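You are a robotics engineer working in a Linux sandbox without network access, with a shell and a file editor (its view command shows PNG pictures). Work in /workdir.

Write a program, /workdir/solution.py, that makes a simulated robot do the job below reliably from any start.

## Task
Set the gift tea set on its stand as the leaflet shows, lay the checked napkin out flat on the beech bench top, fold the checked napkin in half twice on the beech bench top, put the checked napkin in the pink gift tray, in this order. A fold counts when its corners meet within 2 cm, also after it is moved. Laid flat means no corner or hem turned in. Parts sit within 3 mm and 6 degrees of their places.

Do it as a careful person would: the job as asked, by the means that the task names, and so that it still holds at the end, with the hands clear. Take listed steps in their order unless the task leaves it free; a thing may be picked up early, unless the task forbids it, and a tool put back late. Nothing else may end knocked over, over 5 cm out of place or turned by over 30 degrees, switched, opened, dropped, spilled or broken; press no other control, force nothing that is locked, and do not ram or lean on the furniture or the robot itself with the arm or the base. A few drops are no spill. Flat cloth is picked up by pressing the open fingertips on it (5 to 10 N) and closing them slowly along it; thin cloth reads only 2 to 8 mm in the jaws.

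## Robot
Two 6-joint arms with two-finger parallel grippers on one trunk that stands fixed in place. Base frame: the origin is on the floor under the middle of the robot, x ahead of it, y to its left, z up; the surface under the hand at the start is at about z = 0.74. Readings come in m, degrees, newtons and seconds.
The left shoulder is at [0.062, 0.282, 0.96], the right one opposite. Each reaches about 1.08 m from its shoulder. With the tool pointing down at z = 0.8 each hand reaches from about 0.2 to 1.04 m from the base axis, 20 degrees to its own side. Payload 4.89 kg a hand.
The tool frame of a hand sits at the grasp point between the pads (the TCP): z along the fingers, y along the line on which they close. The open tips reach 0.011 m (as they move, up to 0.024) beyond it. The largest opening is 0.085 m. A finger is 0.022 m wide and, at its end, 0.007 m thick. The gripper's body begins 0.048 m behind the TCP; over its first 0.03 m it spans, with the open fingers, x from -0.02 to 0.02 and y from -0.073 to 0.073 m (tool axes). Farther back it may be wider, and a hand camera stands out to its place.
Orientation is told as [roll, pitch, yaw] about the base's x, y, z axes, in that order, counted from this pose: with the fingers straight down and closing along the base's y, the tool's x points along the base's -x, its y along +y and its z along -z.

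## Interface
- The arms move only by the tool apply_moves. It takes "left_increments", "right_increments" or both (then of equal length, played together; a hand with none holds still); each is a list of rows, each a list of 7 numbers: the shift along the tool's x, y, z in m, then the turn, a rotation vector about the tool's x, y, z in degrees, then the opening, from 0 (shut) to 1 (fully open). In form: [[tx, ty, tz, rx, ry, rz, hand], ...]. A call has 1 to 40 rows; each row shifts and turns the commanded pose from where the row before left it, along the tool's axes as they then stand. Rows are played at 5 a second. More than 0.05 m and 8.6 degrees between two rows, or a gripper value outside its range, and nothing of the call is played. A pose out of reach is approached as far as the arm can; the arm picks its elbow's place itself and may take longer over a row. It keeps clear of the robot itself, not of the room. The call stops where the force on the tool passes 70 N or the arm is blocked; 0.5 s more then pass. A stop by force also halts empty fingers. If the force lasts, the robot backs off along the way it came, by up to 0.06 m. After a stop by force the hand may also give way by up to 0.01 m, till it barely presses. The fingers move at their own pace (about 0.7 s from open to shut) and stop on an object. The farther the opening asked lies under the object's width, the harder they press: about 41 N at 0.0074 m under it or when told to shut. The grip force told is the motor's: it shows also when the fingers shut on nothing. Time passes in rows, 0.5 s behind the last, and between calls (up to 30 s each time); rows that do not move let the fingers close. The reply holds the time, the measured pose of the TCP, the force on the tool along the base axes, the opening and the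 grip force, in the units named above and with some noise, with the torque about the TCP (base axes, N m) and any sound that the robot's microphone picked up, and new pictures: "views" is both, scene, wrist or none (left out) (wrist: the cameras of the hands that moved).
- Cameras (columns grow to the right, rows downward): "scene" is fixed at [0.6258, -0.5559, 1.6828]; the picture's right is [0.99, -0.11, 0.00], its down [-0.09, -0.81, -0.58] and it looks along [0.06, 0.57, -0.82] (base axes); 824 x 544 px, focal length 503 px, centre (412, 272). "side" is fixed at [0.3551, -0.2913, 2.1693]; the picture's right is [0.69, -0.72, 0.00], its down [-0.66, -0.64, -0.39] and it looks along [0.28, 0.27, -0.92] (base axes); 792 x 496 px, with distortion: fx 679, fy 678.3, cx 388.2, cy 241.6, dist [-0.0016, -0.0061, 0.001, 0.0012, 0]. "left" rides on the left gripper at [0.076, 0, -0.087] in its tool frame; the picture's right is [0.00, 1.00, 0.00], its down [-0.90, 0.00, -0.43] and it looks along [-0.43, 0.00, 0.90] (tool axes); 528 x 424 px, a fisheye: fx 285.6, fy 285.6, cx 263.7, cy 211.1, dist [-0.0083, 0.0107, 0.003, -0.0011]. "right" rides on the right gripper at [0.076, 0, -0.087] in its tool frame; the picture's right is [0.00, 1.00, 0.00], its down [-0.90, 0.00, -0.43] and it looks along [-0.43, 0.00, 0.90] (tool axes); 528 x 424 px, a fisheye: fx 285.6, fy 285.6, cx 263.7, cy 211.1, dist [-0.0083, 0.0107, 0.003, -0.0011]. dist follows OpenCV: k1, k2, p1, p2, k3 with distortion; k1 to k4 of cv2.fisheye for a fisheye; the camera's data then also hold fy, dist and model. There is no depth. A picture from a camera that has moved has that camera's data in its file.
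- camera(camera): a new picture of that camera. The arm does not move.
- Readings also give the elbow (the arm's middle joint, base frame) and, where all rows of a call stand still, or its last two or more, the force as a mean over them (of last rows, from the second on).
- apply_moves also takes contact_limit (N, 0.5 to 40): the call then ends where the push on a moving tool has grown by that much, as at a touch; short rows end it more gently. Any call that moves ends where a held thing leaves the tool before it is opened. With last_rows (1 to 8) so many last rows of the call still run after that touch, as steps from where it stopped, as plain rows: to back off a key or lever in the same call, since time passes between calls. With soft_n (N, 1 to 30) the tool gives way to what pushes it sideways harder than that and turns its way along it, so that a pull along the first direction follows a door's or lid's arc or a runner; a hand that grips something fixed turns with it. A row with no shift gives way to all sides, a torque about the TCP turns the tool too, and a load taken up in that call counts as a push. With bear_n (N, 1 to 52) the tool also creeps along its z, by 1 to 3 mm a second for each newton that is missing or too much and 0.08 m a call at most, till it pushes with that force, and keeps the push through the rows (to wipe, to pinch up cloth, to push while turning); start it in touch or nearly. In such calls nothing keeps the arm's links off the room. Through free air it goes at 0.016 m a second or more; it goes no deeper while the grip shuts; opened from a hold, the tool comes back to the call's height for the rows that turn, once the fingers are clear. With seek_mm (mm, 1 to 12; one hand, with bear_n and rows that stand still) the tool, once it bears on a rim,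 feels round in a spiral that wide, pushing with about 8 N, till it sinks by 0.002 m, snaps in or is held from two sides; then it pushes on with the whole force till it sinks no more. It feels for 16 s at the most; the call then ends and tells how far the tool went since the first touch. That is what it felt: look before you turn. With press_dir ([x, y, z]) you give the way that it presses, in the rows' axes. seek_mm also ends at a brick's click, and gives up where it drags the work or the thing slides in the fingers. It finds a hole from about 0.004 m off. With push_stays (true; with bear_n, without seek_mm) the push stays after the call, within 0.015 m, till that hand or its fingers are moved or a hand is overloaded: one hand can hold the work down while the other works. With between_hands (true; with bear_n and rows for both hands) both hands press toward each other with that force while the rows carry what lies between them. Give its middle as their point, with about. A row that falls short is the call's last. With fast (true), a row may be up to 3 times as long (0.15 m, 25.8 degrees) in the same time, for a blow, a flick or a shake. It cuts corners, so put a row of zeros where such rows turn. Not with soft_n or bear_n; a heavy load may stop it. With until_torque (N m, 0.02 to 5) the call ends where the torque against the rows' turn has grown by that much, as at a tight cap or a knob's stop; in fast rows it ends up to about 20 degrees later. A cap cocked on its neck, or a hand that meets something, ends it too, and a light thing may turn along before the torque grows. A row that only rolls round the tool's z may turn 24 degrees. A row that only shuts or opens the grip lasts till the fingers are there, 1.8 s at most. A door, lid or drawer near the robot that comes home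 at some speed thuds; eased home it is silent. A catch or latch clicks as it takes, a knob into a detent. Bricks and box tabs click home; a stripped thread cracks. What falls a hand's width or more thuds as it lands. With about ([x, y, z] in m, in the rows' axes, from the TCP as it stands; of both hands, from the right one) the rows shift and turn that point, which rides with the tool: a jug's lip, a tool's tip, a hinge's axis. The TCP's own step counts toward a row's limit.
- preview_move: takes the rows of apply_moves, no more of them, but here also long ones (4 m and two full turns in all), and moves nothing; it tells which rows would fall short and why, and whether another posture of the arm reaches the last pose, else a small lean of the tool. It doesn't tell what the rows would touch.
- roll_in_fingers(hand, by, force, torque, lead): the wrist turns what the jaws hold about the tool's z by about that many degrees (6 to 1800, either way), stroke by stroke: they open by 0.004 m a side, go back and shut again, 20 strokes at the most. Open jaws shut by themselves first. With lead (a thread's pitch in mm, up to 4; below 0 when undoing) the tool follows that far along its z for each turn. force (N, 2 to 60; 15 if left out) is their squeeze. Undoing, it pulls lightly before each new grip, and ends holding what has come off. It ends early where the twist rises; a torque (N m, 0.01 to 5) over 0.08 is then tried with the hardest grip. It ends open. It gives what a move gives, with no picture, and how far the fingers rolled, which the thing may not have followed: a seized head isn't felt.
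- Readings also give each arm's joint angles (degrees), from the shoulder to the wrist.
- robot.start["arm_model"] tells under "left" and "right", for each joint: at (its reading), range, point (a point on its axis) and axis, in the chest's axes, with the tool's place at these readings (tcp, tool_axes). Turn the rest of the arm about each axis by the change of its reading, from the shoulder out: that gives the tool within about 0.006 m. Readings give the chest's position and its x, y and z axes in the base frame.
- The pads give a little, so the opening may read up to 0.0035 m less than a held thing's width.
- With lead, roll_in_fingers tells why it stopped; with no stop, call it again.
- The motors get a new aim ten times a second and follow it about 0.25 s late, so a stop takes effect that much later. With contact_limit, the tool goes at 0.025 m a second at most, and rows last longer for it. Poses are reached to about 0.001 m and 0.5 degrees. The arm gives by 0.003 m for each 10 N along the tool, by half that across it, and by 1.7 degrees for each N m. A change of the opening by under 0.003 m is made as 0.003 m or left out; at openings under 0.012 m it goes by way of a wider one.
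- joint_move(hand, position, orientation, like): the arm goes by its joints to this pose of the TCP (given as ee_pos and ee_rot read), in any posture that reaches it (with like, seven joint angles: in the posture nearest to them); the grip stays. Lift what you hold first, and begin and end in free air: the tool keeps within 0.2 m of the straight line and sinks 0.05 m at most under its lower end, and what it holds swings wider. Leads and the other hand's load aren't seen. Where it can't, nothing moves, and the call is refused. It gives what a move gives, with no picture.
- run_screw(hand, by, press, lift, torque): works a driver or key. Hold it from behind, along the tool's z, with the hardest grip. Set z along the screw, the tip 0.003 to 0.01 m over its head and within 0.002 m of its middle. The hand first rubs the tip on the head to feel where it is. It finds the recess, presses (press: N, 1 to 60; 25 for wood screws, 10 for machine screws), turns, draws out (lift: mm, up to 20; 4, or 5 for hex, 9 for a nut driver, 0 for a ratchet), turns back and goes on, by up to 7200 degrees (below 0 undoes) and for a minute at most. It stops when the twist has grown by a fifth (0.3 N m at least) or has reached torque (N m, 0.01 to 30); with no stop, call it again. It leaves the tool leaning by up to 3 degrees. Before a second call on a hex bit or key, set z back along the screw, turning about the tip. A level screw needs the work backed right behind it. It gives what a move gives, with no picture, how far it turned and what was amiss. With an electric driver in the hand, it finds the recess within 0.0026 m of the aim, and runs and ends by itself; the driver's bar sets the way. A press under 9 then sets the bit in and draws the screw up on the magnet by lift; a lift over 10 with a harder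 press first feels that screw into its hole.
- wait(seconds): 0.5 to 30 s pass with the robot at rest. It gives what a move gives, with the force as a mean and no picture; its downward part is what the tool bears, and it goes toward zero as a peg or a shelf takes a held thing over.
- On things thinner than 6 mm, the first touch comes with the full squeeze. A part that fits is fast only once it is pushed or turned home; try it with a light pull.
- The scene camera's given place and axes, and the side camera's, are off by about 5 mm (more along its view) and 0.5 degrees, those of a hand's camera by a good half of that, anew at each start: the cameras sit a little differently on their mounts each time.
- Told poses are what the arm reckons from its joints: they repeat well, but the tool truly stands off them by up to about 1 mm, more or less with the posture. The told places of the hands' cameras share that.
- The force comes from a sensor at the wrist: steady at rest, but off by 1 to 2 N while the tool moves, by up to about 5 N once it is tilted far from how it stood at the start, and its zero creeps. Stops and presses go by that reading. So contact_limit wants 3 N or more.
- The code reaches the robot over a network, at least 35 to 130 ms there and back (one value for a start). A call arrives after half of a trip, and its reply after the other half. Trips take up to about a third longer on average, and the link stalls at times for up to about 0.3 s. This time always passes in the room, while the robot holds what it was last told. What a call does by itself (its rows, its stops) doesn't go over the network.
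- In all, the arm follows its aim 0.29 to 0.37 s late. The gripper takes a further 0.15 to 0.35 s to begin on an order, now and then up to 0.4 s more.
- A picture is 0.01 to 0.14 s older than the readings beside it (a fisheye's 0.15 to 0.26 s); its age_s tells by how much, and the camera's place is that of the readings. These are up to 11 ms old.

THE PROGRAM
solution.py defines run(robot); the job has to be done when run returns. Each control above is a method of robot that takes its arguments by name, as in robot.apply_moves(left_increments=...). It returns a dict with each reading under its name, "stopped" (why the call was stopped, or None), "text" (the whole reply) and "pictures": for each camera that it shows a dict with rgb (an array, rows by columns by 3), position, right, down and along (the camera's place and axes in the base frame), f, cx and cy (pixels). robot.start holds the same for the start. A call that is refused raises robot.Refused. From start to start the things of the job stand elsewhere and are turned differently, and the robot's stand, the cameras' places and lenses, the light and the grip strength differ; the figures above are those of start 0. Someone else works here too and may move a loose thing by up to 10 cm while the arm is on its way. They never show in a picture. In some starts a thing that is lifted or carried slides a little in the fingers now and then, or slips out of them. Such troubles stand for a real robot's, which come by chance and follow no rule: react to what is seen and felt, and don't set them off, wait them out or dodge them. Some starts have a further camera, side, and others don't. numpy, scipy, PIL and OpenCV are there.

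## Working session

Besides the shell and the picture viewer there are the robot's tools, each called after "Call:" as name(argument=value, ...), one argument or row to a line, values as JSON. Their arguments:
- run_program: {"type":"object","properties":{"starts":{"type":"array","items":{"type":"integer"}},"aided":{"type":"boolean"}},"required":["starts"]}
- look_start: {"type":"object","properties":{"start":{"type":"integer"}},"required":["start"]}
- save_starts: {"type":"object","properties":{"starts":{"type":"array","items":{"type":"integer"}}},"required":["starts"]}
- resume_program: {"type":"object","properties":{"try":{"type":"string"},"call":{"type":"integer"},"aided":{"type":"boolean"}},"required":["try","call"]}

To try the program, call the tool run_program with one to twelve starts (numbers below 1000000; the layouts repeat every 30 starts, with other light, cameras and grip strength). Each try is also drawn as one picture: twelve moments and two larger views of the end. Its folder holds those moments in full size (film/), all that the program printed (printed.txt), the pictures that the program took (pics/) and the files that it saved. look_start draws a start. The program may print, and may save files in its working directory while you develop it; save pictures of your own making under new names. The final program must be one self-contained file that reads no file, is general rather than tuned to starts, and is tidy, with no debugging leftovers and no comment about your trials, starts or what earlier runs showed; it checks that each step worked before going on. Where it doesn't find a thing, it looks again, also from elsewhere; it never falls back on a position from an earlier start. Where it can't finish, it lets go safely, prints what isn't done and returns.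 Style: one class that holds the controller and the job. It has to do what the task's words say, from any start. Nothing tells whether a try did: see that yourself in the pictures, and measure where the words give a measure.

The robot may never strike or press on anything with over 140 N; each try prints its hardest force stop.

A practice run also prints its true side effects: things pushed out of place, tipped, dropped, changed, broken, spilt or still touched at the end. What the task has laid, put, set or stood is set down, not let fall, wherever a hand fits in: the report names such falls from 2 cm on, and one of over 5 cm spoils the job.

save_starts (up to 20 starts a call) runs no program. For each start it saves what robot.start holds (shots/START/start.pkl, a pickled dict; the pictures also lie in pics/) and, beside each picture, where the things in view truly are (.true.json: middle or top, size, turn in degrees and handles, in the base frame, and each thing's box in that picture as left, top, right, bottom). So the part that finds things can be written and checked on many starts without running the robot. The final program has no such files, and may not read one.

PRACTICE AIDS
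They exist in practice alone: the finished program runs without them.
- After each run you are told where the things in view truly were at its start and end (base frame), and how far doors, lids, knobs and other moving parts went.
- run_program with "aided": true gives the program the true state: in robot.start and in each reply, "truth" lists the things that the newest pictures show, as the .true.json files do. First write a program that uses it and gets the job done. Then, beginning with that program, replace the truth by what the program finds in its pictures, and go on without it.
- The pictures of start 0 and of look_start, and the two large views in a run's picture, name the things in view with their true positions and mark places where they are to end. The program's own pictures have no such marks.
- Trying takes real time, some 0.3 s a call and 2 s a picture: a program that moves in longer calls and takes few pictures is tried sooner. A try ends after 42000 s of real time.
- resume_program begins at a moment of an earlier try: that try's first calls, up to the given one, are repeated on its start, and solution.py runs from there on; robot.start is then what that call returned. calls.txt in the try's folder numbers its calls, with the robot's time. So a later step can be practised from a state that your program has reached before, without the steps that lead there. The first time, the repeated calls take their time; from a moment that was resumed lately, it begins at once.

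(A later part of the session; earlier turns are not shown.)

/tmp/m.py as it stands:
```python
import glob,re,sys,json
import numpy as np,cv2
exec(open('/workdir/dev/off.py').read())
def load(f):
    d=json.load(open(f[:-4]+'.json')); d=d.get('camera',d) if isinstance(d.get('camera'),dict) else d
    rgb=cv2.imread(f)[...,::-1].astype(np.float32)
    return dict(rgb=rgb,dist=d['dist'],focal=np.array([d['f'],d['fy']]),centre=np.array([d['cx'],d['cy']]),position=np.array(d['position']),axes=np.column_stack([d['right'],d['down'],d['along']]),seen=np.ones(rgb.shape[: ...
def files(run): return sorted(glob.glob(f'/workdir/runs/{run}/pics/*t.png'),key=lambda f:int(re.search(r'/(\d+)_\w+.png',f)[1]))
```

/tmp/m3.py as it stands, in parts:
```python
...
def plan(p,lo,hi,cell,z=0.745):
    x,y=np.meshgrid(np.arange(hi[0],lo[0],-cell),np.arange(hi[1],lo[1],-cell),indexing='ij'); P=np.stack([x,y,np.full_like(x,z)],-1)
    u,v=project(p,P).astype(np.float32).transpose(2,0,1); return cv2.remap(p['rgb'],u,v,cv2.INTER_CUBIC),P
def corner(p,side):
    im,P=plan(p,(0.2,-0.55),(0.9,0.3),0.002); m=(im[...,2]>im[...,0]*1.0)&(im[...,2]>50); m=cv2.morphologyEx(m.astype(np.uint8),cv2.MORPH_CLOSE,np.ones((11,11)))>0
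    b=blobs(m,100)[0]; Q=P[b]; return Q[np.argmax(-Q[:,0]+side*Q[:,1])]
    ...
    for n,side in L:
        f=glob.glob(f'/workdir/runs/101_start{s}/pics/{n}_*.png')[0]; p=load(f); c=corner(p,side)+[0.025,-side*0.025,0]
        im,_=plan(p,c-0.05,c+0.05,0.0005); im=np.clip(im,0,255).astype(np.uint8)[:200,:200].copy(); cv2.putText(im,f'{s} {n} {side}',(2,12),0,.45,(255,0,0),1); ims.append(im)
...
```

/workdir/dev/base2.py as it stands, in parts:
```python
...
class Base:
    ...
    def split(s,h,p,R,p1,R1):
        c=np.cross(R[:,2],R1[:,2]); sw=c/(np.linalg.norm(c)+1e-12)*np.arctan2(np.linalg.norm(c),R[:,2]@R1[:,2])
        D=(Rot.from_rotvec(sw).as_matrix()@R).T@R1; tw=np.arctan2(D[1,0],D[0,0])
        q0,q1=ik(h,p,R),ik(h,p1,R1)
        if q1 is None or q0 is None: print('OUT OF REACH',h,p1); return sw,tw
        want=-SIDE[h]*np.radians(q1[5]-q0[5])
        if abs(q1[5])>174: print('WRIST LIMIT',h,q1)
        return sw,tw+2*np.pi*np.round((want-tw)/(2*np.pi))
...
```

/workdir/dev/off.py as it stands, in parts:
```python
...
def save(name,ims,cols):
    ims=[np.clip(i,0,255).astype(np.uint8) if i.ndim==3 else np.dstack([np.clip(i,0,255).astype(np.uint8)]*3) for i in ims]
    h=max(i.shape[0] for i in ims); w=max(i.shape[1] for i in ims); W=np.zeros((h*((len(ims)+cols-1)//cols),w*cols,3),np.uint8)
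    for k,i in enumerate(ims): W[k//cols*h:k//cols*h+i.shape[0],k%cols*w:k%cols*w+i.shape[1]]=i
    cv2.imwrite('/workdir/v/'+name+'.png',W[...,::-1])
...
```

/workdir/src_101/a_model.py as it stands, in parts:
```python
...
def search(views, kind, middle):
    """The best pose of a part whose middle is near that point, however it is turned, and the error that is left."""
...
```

View /workdir/v/a.png

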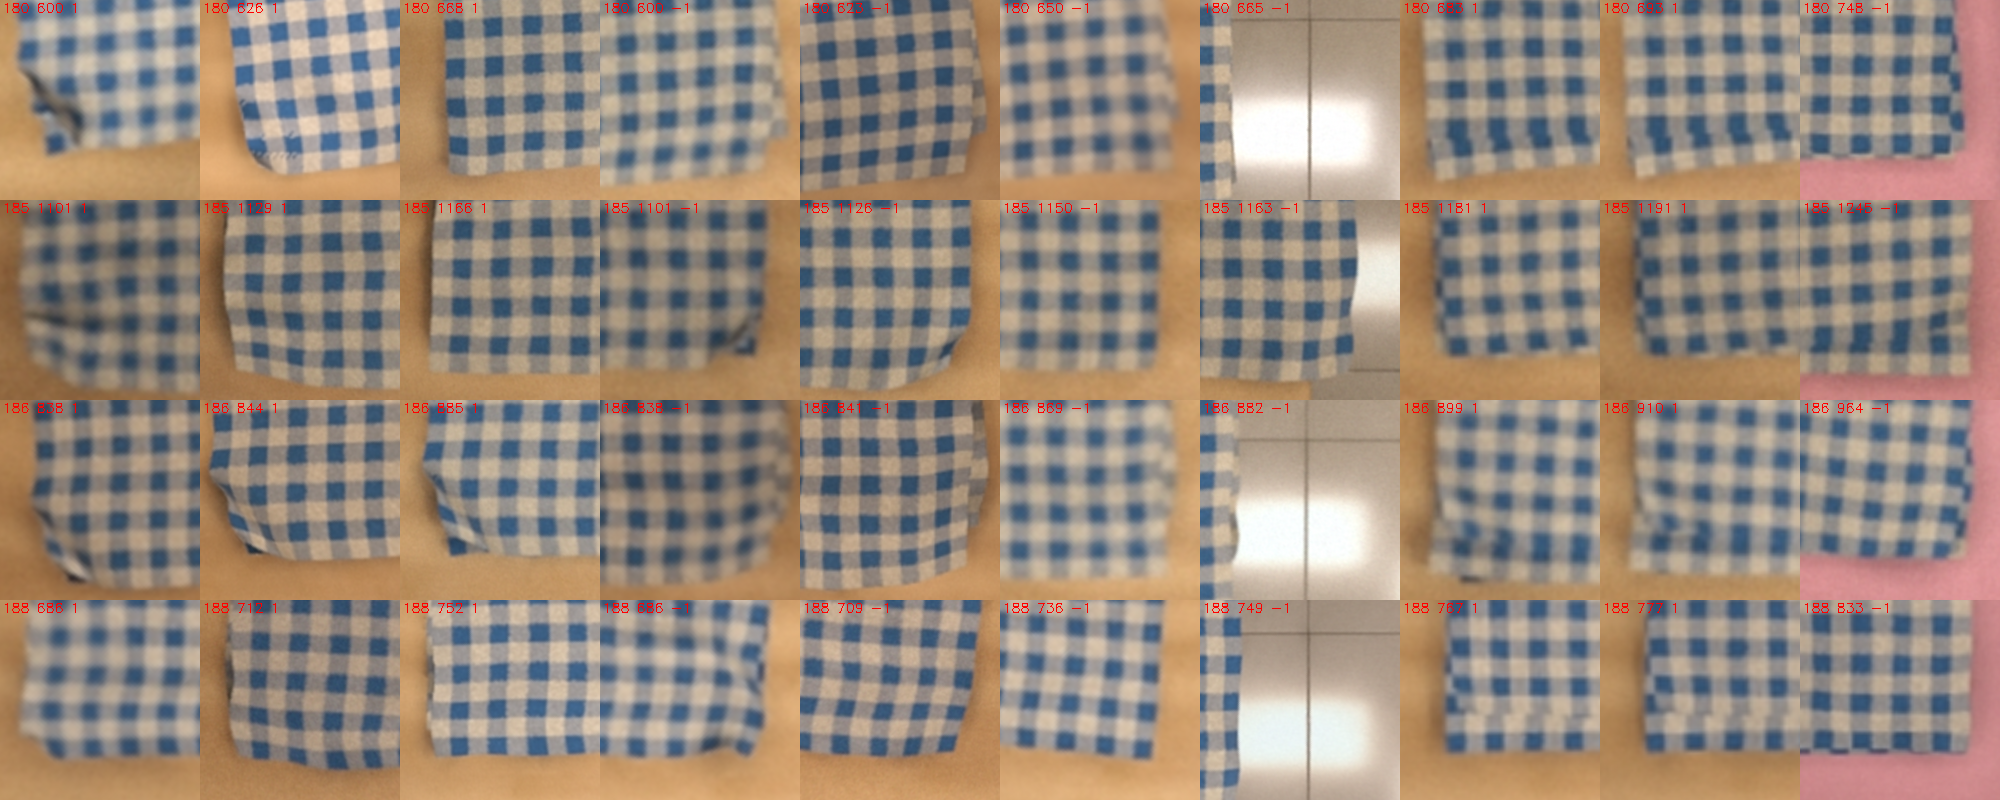

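```bash
cd /workdir && grep -n "def tip_offset" -A32 src/f_cloth.py; grep -n "def release" -A22 src/f_cloth.py;  grep -n "def let_go(" -A14 src/f_cloth.py; grep -n "def pinch(" -A34 src/f_cloth.py; grep -n "def quadrangle" -A50 src/f_cloth.py; cat > /tmp/m4.py <<'EOF'
exec(open('/tmp/m3.py').read().split('sets=')[0])
ims=[]
for s,n0,side in [(180,600,-1),(185,1101,1),(186,817,-1),(188,686,-1)]:
    F=files(f'101_start{s}'); N=[int(f.split('/')[-1].split('_')[0]) for f in F]; k=int(np.argmin(np.abs(np.array(N)-n0))); print(N[k-9:k+8])
    c=corner(load(F[k]),side)+[0.02,-side*0.02,0]
    for f in F[k-8:k+6]:
        p=load(f); im,_=plan(p,c-0.07,c+0.07,0.0005); im=np.clip(im,0,255).astype(np.uint8)[:280,:280].copy(); im[::40,::4]=im[::4,::40]=(255,255,0); cv2.putText(im,f'{s} '+f.split('/')[-1],(2,12),0,.45,(255,0,0),1); ims.append(im)
save('a',ims,7)
EOF
python3 /tmp/m4.py
```

```text
157:    def tip_offset(self, hand, spot, radius):
158-        """How far the napkin's tip lies from the spot, as that hand's camera sees it; None if not within the radius."""
159-        view = self.outline([self.shoot(hand)], spot["tip"], 0.07, 0.0007)
160-        offsets = view["border"] - spot["tip"] if view else np.ones((1, 3))
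161-        offsets = offsets[np.linalg.norm(offsets, axis=1) < radius + 0.003]
162-        if len(offsets) < 10:
163-            return None
164-        offset = offsets[np.argmin(offsets @ spot["inward"] + 0.4 * np.abs(offsets @ np.cross(UP, spot["inward"])))]
165-        self.log('offset',hand,offset,spot['tip'])
166-        return level(offset) if np.linalg.norm(offset) < radius else None
167-
168-    def pinch(self, grips, exact=False):
169-        """Pinches the napkin (hand -> spot, axes); the inner finger stays where it is set down.
170-
171-        Unless the spots are exact, they are corrected by a look from close by."""
172-        self.travel({hand: self.pinch_poses(*grip)[0] for hand, grip in grips.items()}, 0.5, BENCH + 0.08)
173-        poses = {}
174-        for hand, (spot, axes) in grips.items():
175-            offset = self.tip_offset(hand, spot, 0.022)
176-            if offset is None:
177-                raise Trouble("the napkin is not where it was seen")
178-            poses[hand] = self.pinch_poses({**spot, "tip": spot["tip"] + offset * (not exact)}, axes)
179-        self.move({hand: [self.to(opening=(GATHER + 0.006) / JAWS), self.to(down[0] + 0.02 * UP), self.to(*down, rows=2)]
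180-                   for hand, (_, down, _) in poses.items()}, 0.03)
181-        self.gather({hand: shut[0] - down[0] for hand, (_, down, shut) in poses.items()}, 7)
182-
183-    def gather(self, shifts, force):
184-        """Presses the open fingertips on the cloth, shuts them slowly as the hands shift, and lifts a little."""
185-        self.move({hand: [self.to(rows=4), self.to(self.pose(hand)[0] + shift, opening=0.12, rows=4), self.to(opening=0)]
186-                   for hand, shift in shifts.items()}, bear_n=force)
187-        self.move({hand: [self.to(self.pose(hand)[0] + 0.015 * UP, rows=2)] for hand in shifts})
188-        self.log('pinched',{h:self.width(h) for h in shifts})
189-        if not all(self.holding(hand) for hand in shifts):
214:    def release(station, back=0.045):
215-        """Stations by which leaning hands lift the upper finger off the cloth and draw the lower one out from under it."""
216-        return [{hand: (p + 0.015 * np.sign(axes[2, 1]) * axes[:, 1] - out * unit(level(axes[:, 2])) + up * UP, axes)
217-                 for hand, (p, axes) in station.items()} for out, up in ((0, 0), (back, 0.003), (back, 0.045))]
218-
219-    def let_go(self, station, retreat, back=0.045):
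220-        """Opens the hands that stand at the station, and withdraws them to the retreat."""
221-        opened, out, raised = self.release(station, back)
222-        self.move({hand: [self.to(level(station[hand][0], opened[hand][0][2]), opening=0.1), self.to(*opened[hand], 0.35, 2),
223-                          self.to(rows=3), self.to(*out[hand], rows=4), self.to(*raised[hand], rows=2), self.to(*retreat[hand])]
224-                   for hand in station})
225-
226-    def put_down(self):
227-        """Brings whatever cloth the hands still hold back onto the bench and lets go of it there."""
228-        holders = [hand for hand in SIDE if self.holding(hand)]
229-        with contextlib.suppress(Trouble):
230-            if holders and max(self.pose(hand)[0][2] for hand in holders) > BENCH + 0.07:
231-                if len(holders) == 1:
232-                    self.go(OTHER[holders[0]], self.to(opening=0.4), self.to(rows=3))
233-                    self.park(OTHER[holders[0]])
234-                self.napkin = np.array([self.front + 0.2, self.lane, BENCH])
235-                places = {hand: self.napkin + [0.1, 0.1 * SIDE[hand] * (len(holders) - 1), 0.035] for hand in holders}
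236-                self.move({hand: [self.to(level(places[hand], BENCH + 0.22), tool(self.pose(hand)[1][:, 0])),
219:    def let_go(self, station, retreat, back=0.045):
220-        """Opens the hands that stand at the station, and withdraws them to the retreat."""
221-        opened, out, raised = self.release(station, back)
222-        self.move({hand: [self.to(level(station[hand][0], opened[hand][0][2]), opening=0.1), self.to(*opened[hand], 0.35, 2),
223-                          self.to(rows=3), self.to(*out[hand], rows=4), self.to(*raised[hand], rows=2), self.to(*retreat[hand])]
224-                   for hand in station})
225-
226-    def put_down(self):
227-        """Brings whatever cloth the hands still hold back onto the bench and lets go of it there."""
228-        holders = [hand for hand in SIDE if self.holding(hand)]
229-        with contextlib.suppress(Trouble):
230-            if holders and max(self.pose(hand)[0][2] for hand in holders) > BENCH + 0.07:
231-                if len(holders) == 1:
232-                    self.go(OTHER[holders[0]], self.to(opening=0.4), self.to(rows=3))
233-                    self.park(OTHER[holders[0]])
168:    def pinch(self, grips, exact=False):
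169-        """Pinches the napkin (hand -> spot, axes); the inner finger stays where it is set down.
170-
171-        Unless the spots are exact, they are corrected by a look from close by."""
172-        self.travel({hand: self.pinch_poses(*grip)[0] for hand, grip in grips.items()}, 0.5, BENCH + 0.08)
173-        poses = {}
174-        for hand, (spot, axes) in grips.items():
175-            offset = self.tip_offset(hand, spot, 0.022)
176-            if offset is None:
177-                raise Trouble("the napkin is not where it was seen")
178-            poses[hand] = self.pinch_poses({**spot, "tip": spot["tip"] + offset * (not exact)}, axes)
179-        self.move({hand: [self.to(opening=(GATHER + 0.006) / JAWS), self.to(down[0] + 0.02 * UP), self.to(*down, rows=2)]
180-                   for hand, (_, down, _) in poses.items()}, 0.03)
181-        self.gather({hand: shut[0] - down[0] for hand, (_, down, shut) in poses.items()}, 7)
182-
183-    def gather(self, shifts, force):
184-        """Presses the open fingertips on the cloth, shuts them slowly as the hands shift, and lifts a little."""
185-        self.move({hand: [self.to(rows=4), self.to(self.pose(hand)[0] + shift, opening=0.12, rows=4), self.to(opening=0)]
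186-                   for hand, shift in shifts.items()}, bear_n=force)
187-        self.move({hand: [self.to(self.pose(hand)[0] + 0.015 * UP, rows=2)] for hand in shifts})
188-        self.log('pinched',{h:self.width(h) for h in shifts})
189-        if not all(self.holding(hand) for hand in shifts):
190-            raise Trouble("a pinch came up empty")
191-
192-    def fetch(self, view):
193-        """Pinches the napkin well inside its border, wherever it lies, and brings it to the free strip of the bench."""
194-        points = view["inner"][::40]
195-        room = np.minimum(np.linalg.norm(points[:, None] - view["border"][::4], axis=-1).min(1),
196-                          np.abs(box_gap(points - UP / 2, self.tray, TRAY)))
197-        self.park(*SIDE)
198-        roomiest = points[np.argsort(0.1 * points[:, 0] - room)[:60:10]]
199-        for point, hand, lean, bearing in itertools.product(roomiest, ("right", "left"), (0, 20, 35), (180, 0)):
200-            above, down = (self.touching(level(point, BENCH + z), tool(heading(bearing), heading(180), lean), 0.5) for z in (0.05, 0.0))
201-            if self.carriable([{hand: above}, {hand: down}]) and self.clear({hand: down}, 0.5, tray=False) and self.route({hand: above}):
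202-                self.log('fetch',point,lean,hand,bearing)
84:    def quadrangle(self, view):
85-        """The four-sided figure that the border follows: its corners, how much each lacks, and the deepest bay."""
86-        border = view["border"]
87-        middle, yaw, sides = rectangle(border)
88-        lines, stretches = [], []
89-        for k in range(4):
90-            out, along = heading(yaw + 90 * k), heading(yaw + 90 * k + 90)
91-            depth, offset = sides[k % 2] / 2 - (border - middle) @ out, (border - middle) @ along
92-            stretch = (np.abs(offset) < max(0.03, sides[1 - k % 2] / 2 - 0.035)) & (depth < min(sides) / 2)
93-            if stretch.sum() < 40 or min(sides) < 0.07:
94-                return None
95-            points = border[stretch][np.argsort(offset[stretch])]
96-            keep = np.ones(len(points), bool)
97-            for _ in range(3):
98-                line = self.line_through(points[keep])
99-                inside = (points - line[0]) @ np.cross(UP, line[1])
100-                keep = inside <= max(0.002, np.median(inside))
101-            lines.append(line)
102-            stretches.append(np.column_stack([points, inside]))
103-        points = np.array([self.crossing(a, b) for a, b in zip(lines, lines[1:] + lines[:1])])
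104-        lack, stretches = np.linalg.norm(border - points[:, None], axis=-1).min(1), np.vstack(stretches)
105-        apart = (np.linalg.norm(stretches[:, None, :3] - points, axis=-1) > 0.015 + 1.6 * lack).all(1)
106-        return {"points": points, "lack": lack, "bay": np.full(4, stretches[apart, 3].max(initial=0.0)),
107-                "sides": np.linalg.norm(np.roll(points, -1, 0) - points, axis=1)}
108-
109-    def see_closely(self, points, targets):
110-        """The figure with about these corners, in their order, from close looks straight down at the targets."""
111-        pictures = [self.look(SIDE, target, 0.22, tilts=(0, 12, 25)) for target in targets]
112-        view = self.outline([picture for picture in pictures if picture], points.mean(0), 0.25, 0.0008)
113-        shape = view and len(view["cut"]) < 10 and self.quadrangle(view) or self.quadrangle(self.see_napkin())
114-        first = shape and np.linalg.norm(shape["points"] - points[0], axis=1).argmin()
115-        return shape and {key: np.roll(shape[key], -first, 0) for key in shape}
116-
117-    def spots(self, view):
118-        """Where the napkin can be pinched: its corners, then other points at which the border sticks out."""
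119-        border, spots = view["border"], self.corners(view)
120-        ahead, behind = np.roll(border, -18, 0) - border, np.roll(border, 18, 0) - border
121-        sharpness = np.cross(ahead, behind)[:, 2] / 0.018 ** 2
122-        for i in np.argsort(-sharpness):
123-            if sharpness[i] > -0.1 and all(np.linalg.norm(border[i] - spot["tip"]) > 0.04 for spot in spots):
124-                spots.append({"point": border[i], "tip": border[i], "inward": unit(np.cross(UP, ahead[i] - behind[i])),
125-                              "hems": [unit(ahead[i]), unit(behind[i])], "index": i, "quality": 0.3 * sharpness[i] - 1})
126-        return spots
127-
128-    def hem_pairs(self, view, spots):
129-        """Pairs of spots, anticlockwise, with the border's length between them; those most likely joined by a hem first."""
130-        border, pairs = view["border"], []
131-        hemlike = [self.along_checks(view, point, unit(ahead - behind))
132-                   for point, ahead, behind in zip(border[::10], np.roll(border, -6, 0)[::10], np.roll(border, 6, 0)[::10])]
133-        for a, b in itertools.permutations(spots, 2):
134-            steps = (b["index"] - a["index"]) % len(border)
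[560, 565, 568, 571, 576, 580, 581, 590, 591, 600, 620, 623, 626, 650, 662, 665, 668]
[1063, 1069, 1072, 1075, 1078, 1082, 1083, 1091, 1092, 1101, 1121, 1126, 1129, 1150, 1160, 1163, 1166]
[780, 786, 789, 792, 795, 799, 800, 808, 809, 818, 838, 841, 844, 847, 869, 879, 882]
[621, 653, 656, 659, 662, 666, 667, 676, 677, 686, 706, 709, 712, 736, 746, 749, 752]
```

View /workdir/v/a.png

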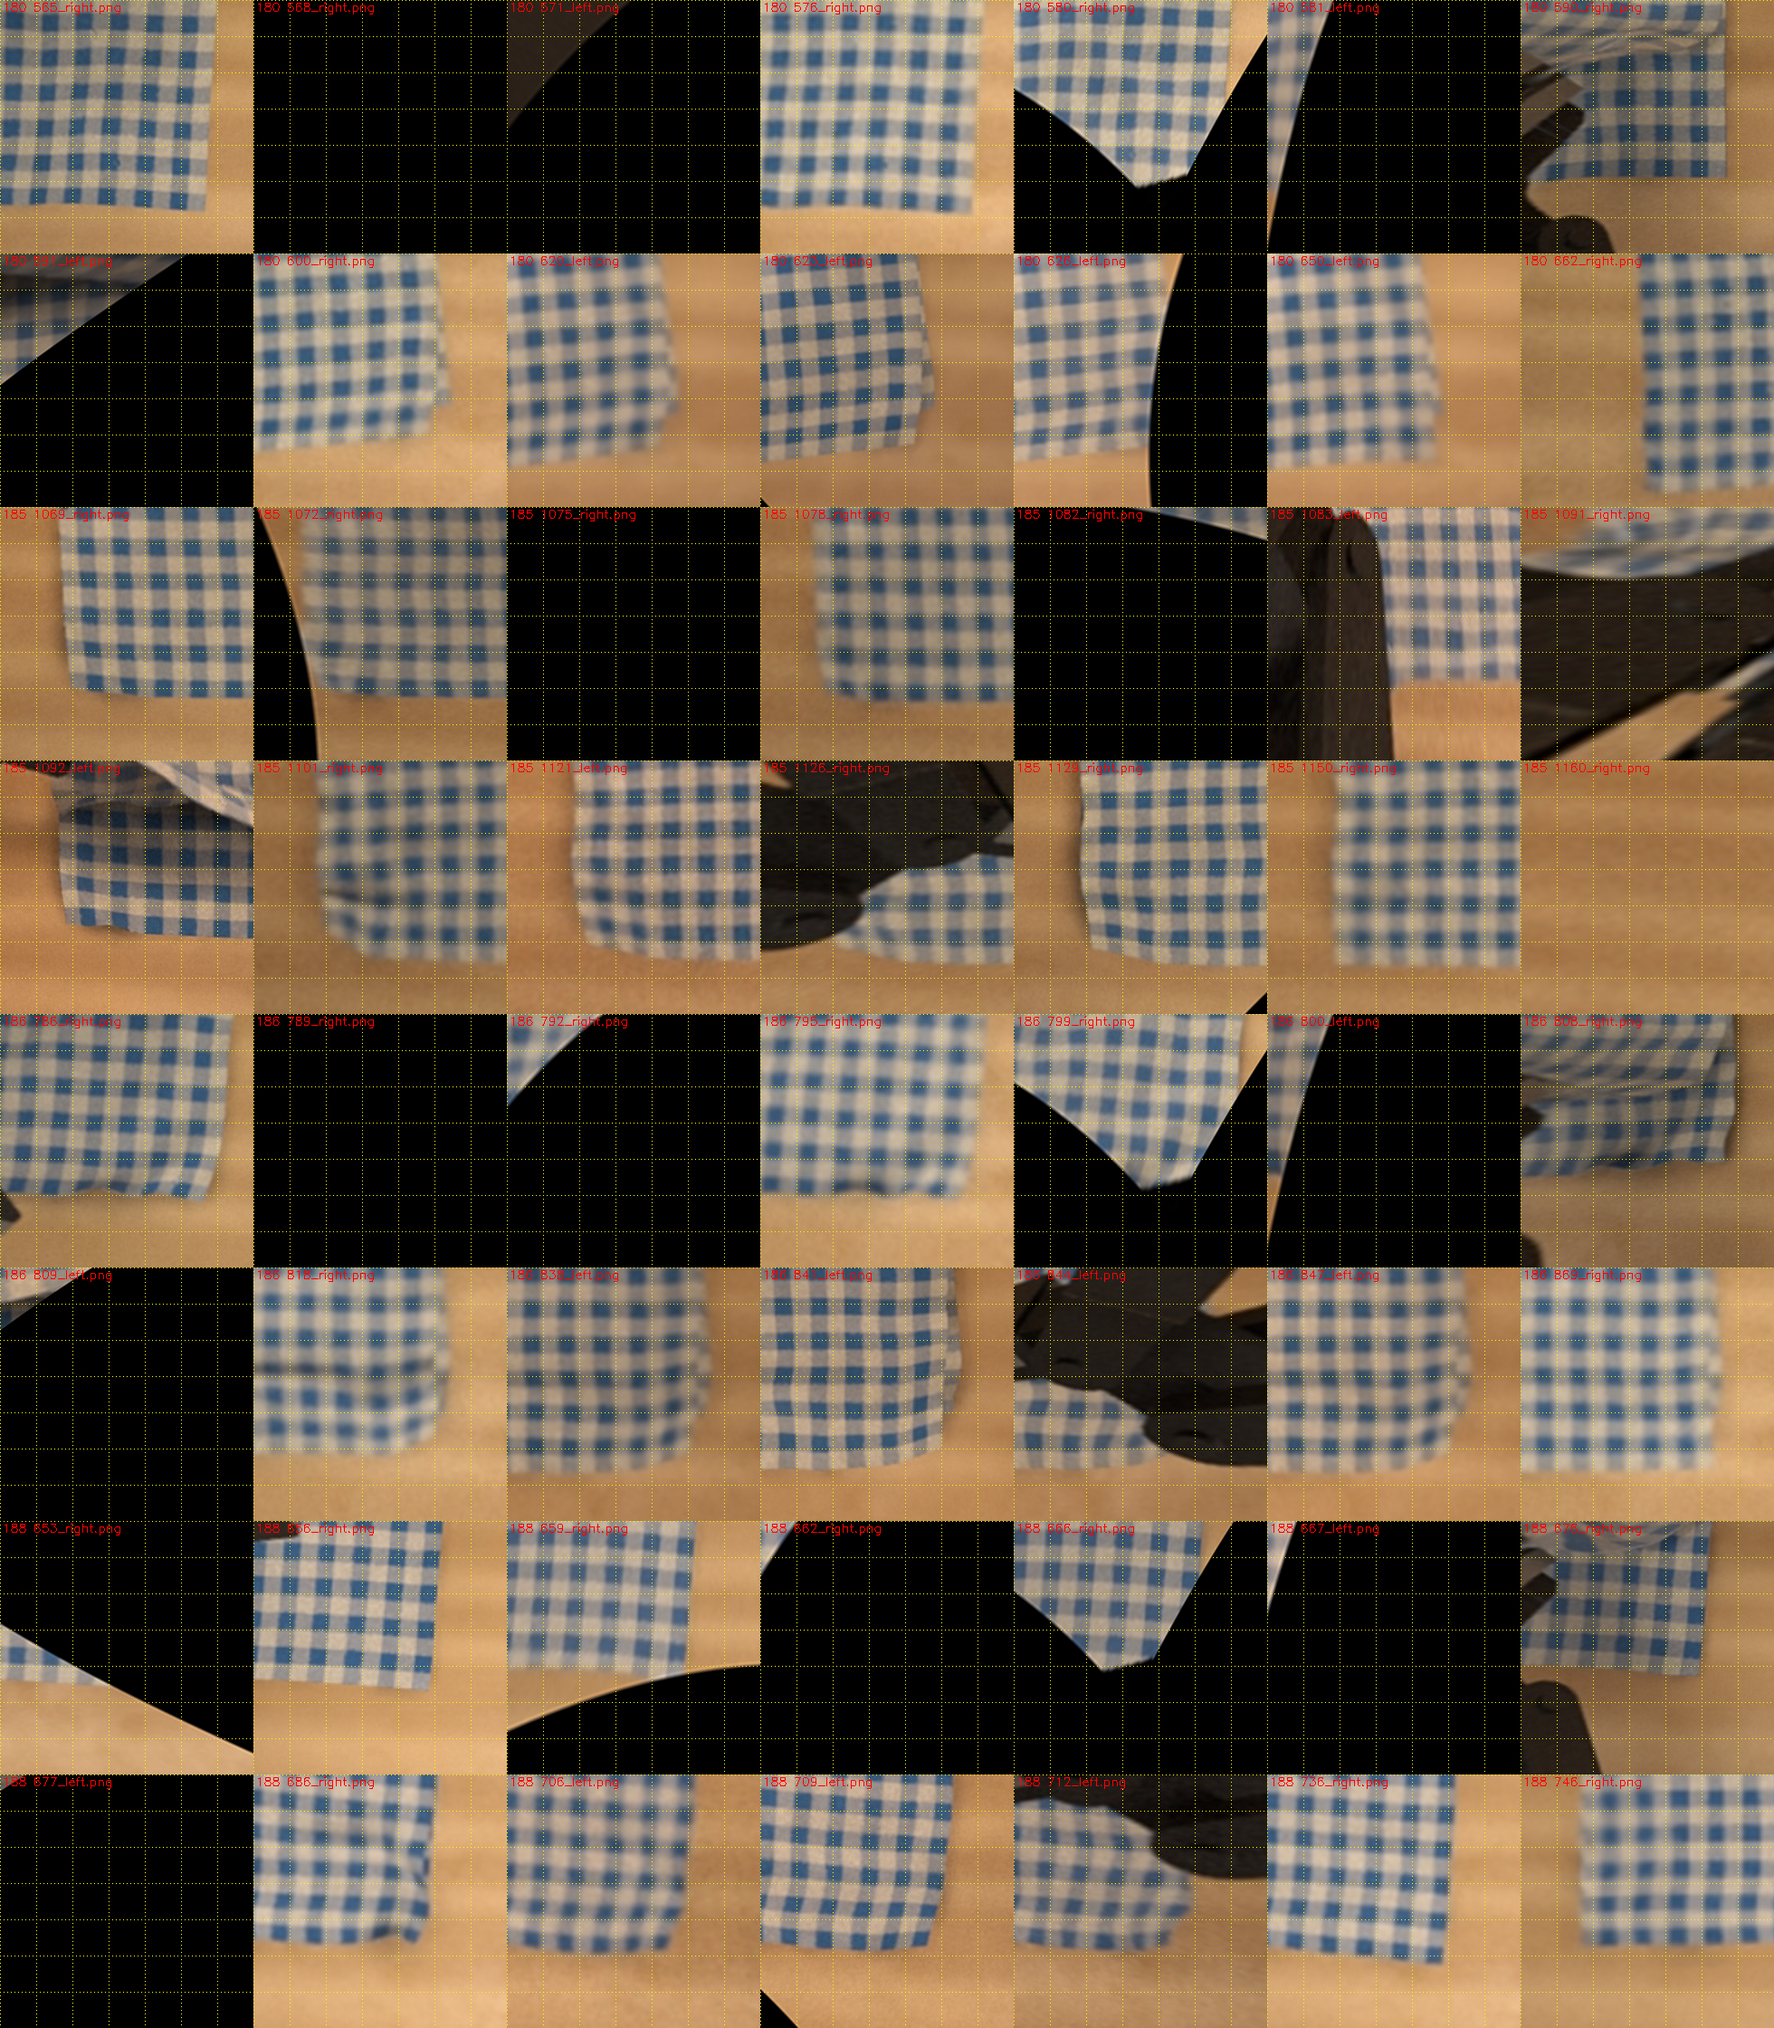

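```bash
cd /workdir && cat > /tmp/s1.py <<'EOF'
import glob,re,ast,numpy as np
def unit(v): return v/np.linalg.norm(v)
rows=[]
for f in sorted(glob.glob('runs/09[5-9]_*/log.txt')+glob.glob('runs/100_*/log.txt')+glob.glob('runs/08[4-9]_*/log.txt')+glob.glob('runs/09[0-4]_*/log.txt')):
    seqs=[];cur=None
    for l in open(f):
        m=re.search(r'NAP (\w+) (\[\[.*?\]\])',l)
        if m:
            if m[1]=='flat': cur={'off':[],'w':[]}; seqs.append(cur)
            if cur is not None and m[1]!='close': cur[m[1]]=np.array(ast.literal_eval(m[2]),float)
        elif cur is not None and ' folded ((' in l and 'arc' not in cur:
            cur['w'].append([round(1000*float(x)) for x in re.findall(r'[\d.]+',l.split('folded')[1])[:8]])
        elif cur is not None and ' aimed ' in l: cur['aimed']=l.split()[-1]
    for s in seqs:
        if 'released' not in s or 'aim' not in s: continue
        up=np.argsort(-s['aim'][:,2])[:2]; up=up[np.argsort(s['aim'][up,1])]
        lo=[[j for j in ((i+1)%4,(i-1)%4) if j not in up][0] for i in up]
        back=unit((s['flat'][up]-s['flat'][lo]).sum(0)*[1,1,0]); left=unit((s['flat'][lo[1]]-s['flat'][lo[0]])*[1,1,0])
        o=f[5:17].strip('/lo')+' '+s.get('aimed','')[:1]+' drift'+''.join(' %d,%d'%tuple((s[b][lo]-s[a][lo])@back) for a,b in (('flat','aim'),('aim','released')))
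        for k in ('released','settled','stretched','before','end'):
            if k in s:
                b=back if k not in('before',) else np.array([1,0,0])
                d=s[k][lo]-s[k][up]
                o+=' |%s %d,%d'%(k[:3],*(d@b)) if k!='end' else ' |end %d'%max(np.linalg.norm(a-b) for a in s[k] for b in s[k])
                if k in('released','stretched'): o+='(%d,%d)'%tuple(d@left*[-1,1])
        print(o,[ (w[1],w[3]) for w in s['w'][1:4]])
EOF
python3 /tmp/s1.py
```

```text
084_start123 T drift 12,-2 -2,-1 |rel 7,-7(6,16) |set 22,6 |bef 20,8 |end 17 [(149, 153), (149, 152), (150, 153)]
084_start127 T drift 4,4 0,0 |rel 0,-6(0,0) |set 2,-2 |bef 2,-3 |end 12 [(146, 148), (146, 148), (146, 146)]
084_start128 T drift 9,-3 0,-2 |rel 6,-13(27,2) |set 12,-5 |bef 13,-6 |end 14 [(144, 152), (144, 152), (144, 153)]
084_start130 T drift 3,5 -1,0 |rel -7,-5(10,0) |set -4,-2 |bef -1,-3 |end 7 [(148, 150), (148, 150), (147, 149)]
084_start134 T drift 11,-4 0,-1 |rel 6,-18(9,20) |set 14,3 |bef 15,3 |end 14 [(147, 150), (147, 148), (147, 149)]
084_start135 T drift 2,6 -2,-3 |rel -13,-1(12,-1) |set 2,0 |bef 2,1 |end 18 [(148, 148), (149, 148), (147, 148)]
084_start136 F drift 9,-8 0,-1 |rel -7,-31(5,23) |set -4,-25 |bef -5,-25 |end 37 [(149, 145), (150, 145), (150, 143)]
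084_start137 T drift 9,0 -2,-2 |rel 3,-18(4,7) |set 5,0 |bef 6,-1 |end 31 [(146, 153), (147, 153), (145, 152)]
084_start139 T drift 10,0 0,-3 |rel 0,-3(5,-3) |set 1,-2 |bef 2,-2 |end 10 [(146, 150), (146, 150), (145, 149)]
084_start140 T drift 0,7 -2,-3 |rel -17,-10(20,0) |set 2,-3 |bef 4,-3 |end 10 [(148, 146), (148, 147), (149, 146)]
084_start144 T drift 4,1 -1,0 |rel -7,1(17,-1) |set 0,0 |bef 1,0 |end 7 [(146, 146), (146, 146), (146, 147)]
099_start117 T drift -36,24 0,0 |rel -57,-38(2,7) |set -48,-33 [(163, 162)]
100_start150 T drift 5,7 -5,-3 |rel -16,0(12,0) |set -11,0 |str -12,0(10,0) |bef -9,1 |end 6 [(148, 150), (147, 148), (146, 148)]
100_start153 T drift 4,3 0,-1 |rel -10,-1(7,4) |set -3,0 |str -11,1(9,-2) |bef -11,2 |end 12 [(147, 147), (148, 147), (147, 147)]
100_start154 F drift 6,2 -1,0 |rel -11,-1(15,-2) |set 0,0 |str -2,2(8,-6) |bef -2,3 |end 21 [(146, 149), (148, 147), (146, 146)]
100_start156 T drift 7,3 0,-13 |rel 10,-2(4,16) |set 13,9 |str 13,3(0,11) |bef 17,5 |end 15 [(151, 147), (150, 148), (151, 148)]
100_start157 T drift 13,-1 -1,-13 |rel -19,-13(0,16) |set -9,-4 |str -4,-6(-5,10) |bef -1,-4 |end 11 [(150, 148), (149, 146), (146, 146)]
100_start162 T drift 7,5 -1,-4 |rel 0,-8(12,4) |set 7,3 |str 8,3(4,-1) |bef 8,3 |end 12 [(149, 149), (147, 147), (151, 148)]
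100_start164 T drift 7,7 -4,-1 |rel 14,-15(21,18) |set 22,4 [(144, 153)]
100_start164 T drift 10,4 3,0 |rel 6,-15(5,15) |set 8,0 |str 10,1(3,-3) |bef 11,2 |end 9 [(147, 149), (147, 149), (147, 149)]
100_start166 T drift 2,5 1,-3 |rel 5,-10(12,13) |set 9,-3 |str 9,-1(10,-1) |bef 8,-2 |end 20 [(148, 147), (149, 146), (148, 146)]
100_start167 T drift 6,2 3,-4 |rel -4,-11(17,9) |set -2,-1 |str 0,-2(2,0) |bef -1,-4 |end 11 [(146, 148), (145, 150), (146, 147)]
100_start169 T drift 2,3 0,0 |rel -7,-5(0,0) |set -2,-6 |str -2,-8(-8,2) |bef -1,-10 |end 10 [(147, 148), (146, 149), (148, 147)]
100_start170 T drift 6,4 0,-4 |rel -4,-4(8,12) |set 1,-2 |str 3,0(0,0) |bef 3,0 |end 5 [(148, 148), (148, 148), (148, 148)]
100_start177 T drift 6,5 -3,-2 |rel 0,-3(3,0) |set 0,-1 |str 2,-1(-2,0) |bef 4,-2 |end 9 [(146, 146), (145, 146), (146, 145)]
```

```bash
cd /workdir && cat > /tmp/m5.py <<'EOF'
exec(open('/tmp/m3.py').read().split('sets=')[0])
F=files('101_start182'); ims=[]
for f in F:
    n=int(f.split('/')[-1].split('_')[0]); d=json.load(open(f[:-4]+'.json'))
    if n>330 and d['position'][2]>1.08:
        im,_=plan(load(f),(0.28,-0.4),(0.88,0.2),0.0036); im=np.clip(im,0,255).astype(np.uint8).copy(); cv2.putText(im,str(n),(2,12),0,.45,(255,0,0),1); ims.append(im)
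print(len(F),len(ims)); save('a',ims[:96],12)
EOF
python3 /tmp/m5.py
```

```text
506 127
```

View /workdir/v/a.png

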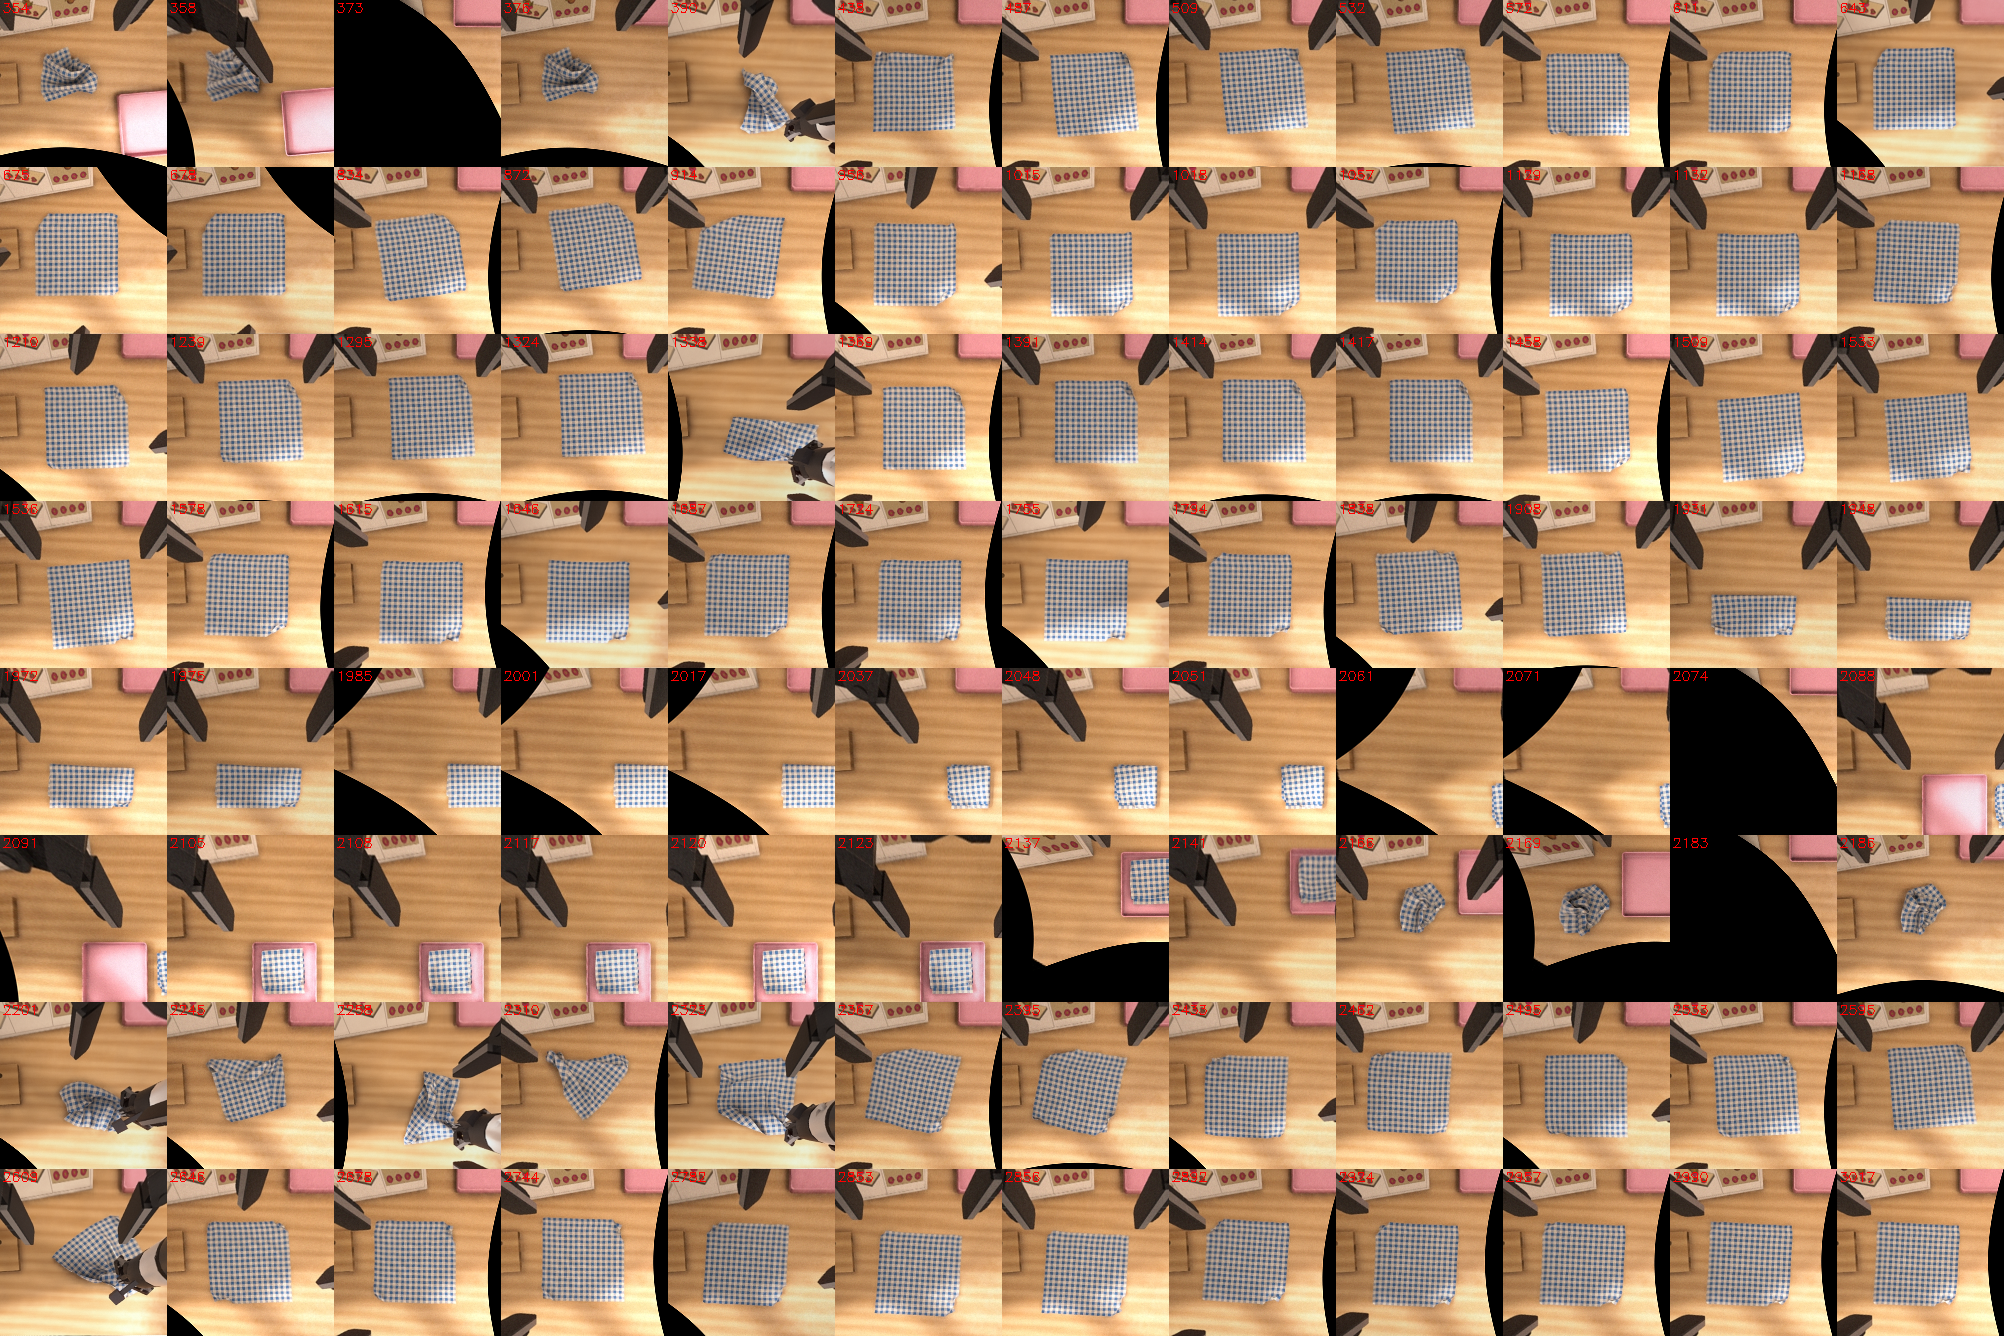

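```bash
cd /workdir && sed -n 1,56p src/f_cloth.py; grep -n "balance\|calibrate" src/c_scene.py src/d_tea.py; cat > /tmp/m6.py <<'EOF'
exec(open('/tmp/m3.py').read().split('sets=')[0])
F=files('101_start182'); ims=[]
for f in F:
    n=int(f.split('/')[-1].split('_')[0]); d=json.load(open(f[:-4]+'.json'))
    if 430<n<2130 and 0.93<d['position'][2]<0.965 and d['along'][2]<-0.9:
        p=load(f); ray=p['axes']@[0,-np.sin(np.radians(10.5)),np.cos(np.radians(10.5))]; c=p['position']+ray*(0.74-p['position'][2])/ray[2]
        if abs(np.linalg.norm(c-p['position'])-0.22)>0.003: continue
        im,P=plan(p,c-0.06,c+0.06,0.00075); im=np.clip(im,0,255).astype(np.uint8)[:160,:160].copy()
        m=cv2.morphologyEx(((im[...,2]>im[...,0]*0.8)).astype(np.uint8),cv2.MORPH_CLOSE,np.ones((15,15))); ys,xs=np.nonzero(m); lack=np.hypot(ys-80,xs-80).min()*0.75 if len(ys) else 0
        if lack>9 or n>1830: cv2.putText(im,str(n),(2,12),0,.45,(255,0,0),1); ims.append(im)
print(len(F),len(ims)); save('a',ims[:84],12)
EOF
python3 /tmp/m6.py
```

```text
    # ------------------------------------------------------------------ seeing the napkin

    def outline(self, pictures, middle, half, cell):
        """The napkin round middle as seen from above: its border in steps of 1 mm, anticlockwise; or None."""
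        image, seen, places = self.plan_view(pictures, middle - half, middle + half, cell, BENCH + 0.002)
        on_bench = (places[..., 0] > self.front) & (places[..., 1] > self.right_edge)
        mask = self.cloth_mask(image, seen & on_bench, cell)
        if not mask.any():
            return None
        cells = cv2.findContours(mask.astype(np.uint8), cv2.RETR_EXTERNAL, cv2.CHAIN_APPROX_NONE)[0][0][:, 0, ::-1]
        border = gaussian_filter1d(places[cells[:, 0], cells[:, 1]], 0.0012 / cell, axis=0, mode="wrap")
        border = border if np.cross(border, np.roll(border, -1, 0))[:, 2].sum() > 0 else border[::-1]
        way = np.r_[0, np.cumsum(np.linalg.norm(np.diff(border, axis=0), axis=1))]
        border = np.column_stack([np.interp(np.arange(0, way[-1], 0.001), way, column) for column in border.T])
        seen[[0, -1]] = seen[:, [0, -1]] = False
        (xx, xy), (_, yy) = (np.gradient(slope) for slope in np.gradient(tones(image, 0.002 / cell)[0]))
        weave = (xx - yy + 2j * xy) ** 2 / (np.hypot(xx - yy, 2 * xy) + 1e-9)
        inner = grown(mask, -0.005 / cell)
        return {"border": border, "area": mask.sum() * cell ** 2, "middle": level(places[mask].mean(0), BENCH),
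                "cut": places[mask & grown(~seen & on_bench, 3)], "inner": places[inner], "weave": weave[inner],
                "hidden": places[~seen | ~on_bench][::3]}

    def see_napkin(self, hands=("right", "left"), distance=0.44, whole=True):
        """The napkin's outline, from further viewpoints until all of it is in the pictures."""
        pictures, target, view = [], self.napkin, None
        for attempt in range(4):
            if target is not None:
                picture = self.look(hands, target, distance if attempt == 0 else 0.34, tilts=(5, 18, 30, 42))
                pictures += [picture] if picture else []
                view = self.outline(pictures, self.napkin, 0.36, 0.00125)
            if view is None and whole:
                pictures = self.overview(0.04 * attempt)
                view = self.outline(pictures, np.array([0.65, 0.0, BENCH]), 0.6, 0.002)
            if view is not None:
                self.napkin = view["middle"]
                if len(view["cut"]) < 10 or not whole:
                    break
                target = level(view["cut"][len(view["cut"]) // 2] + self.napkin, 2 * BENCH) / 2
        if view is None:
            raise Trouble("the napkin was not found")
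        return view

    @staticmethod
    def line_through(points):
        middle = points.mean(0)
        direction = np.linalg.svd(points - middle, full_matrices=False)[2][0]
        return middle, direction * np.sign(direction @ (points[-1] - points[0]))

    @staticmethod
    def crossing(a, b):
        return a[0] + a[1] * np.cross(b[0] - a[0], b[1])[2] / np.cross(a[1], b[1])[2]

    @staticmethod
    def along_checks(view, point, direction):
        """1 if the checks round the point run along the direction, -1 if they run slantwise to it."""
src/c_scene.py:13:    def balance_colours(self, pictures):
src/c_scene.py:21:            self.balance[hand] = self.balance[hand] * gains
src/c_scene.py:28:            self.balance_colours(pictures)
src/c_scene.py:30:                self.calibrate([picture for picture in pictures if picture["hand"] == hand])
506 59
```

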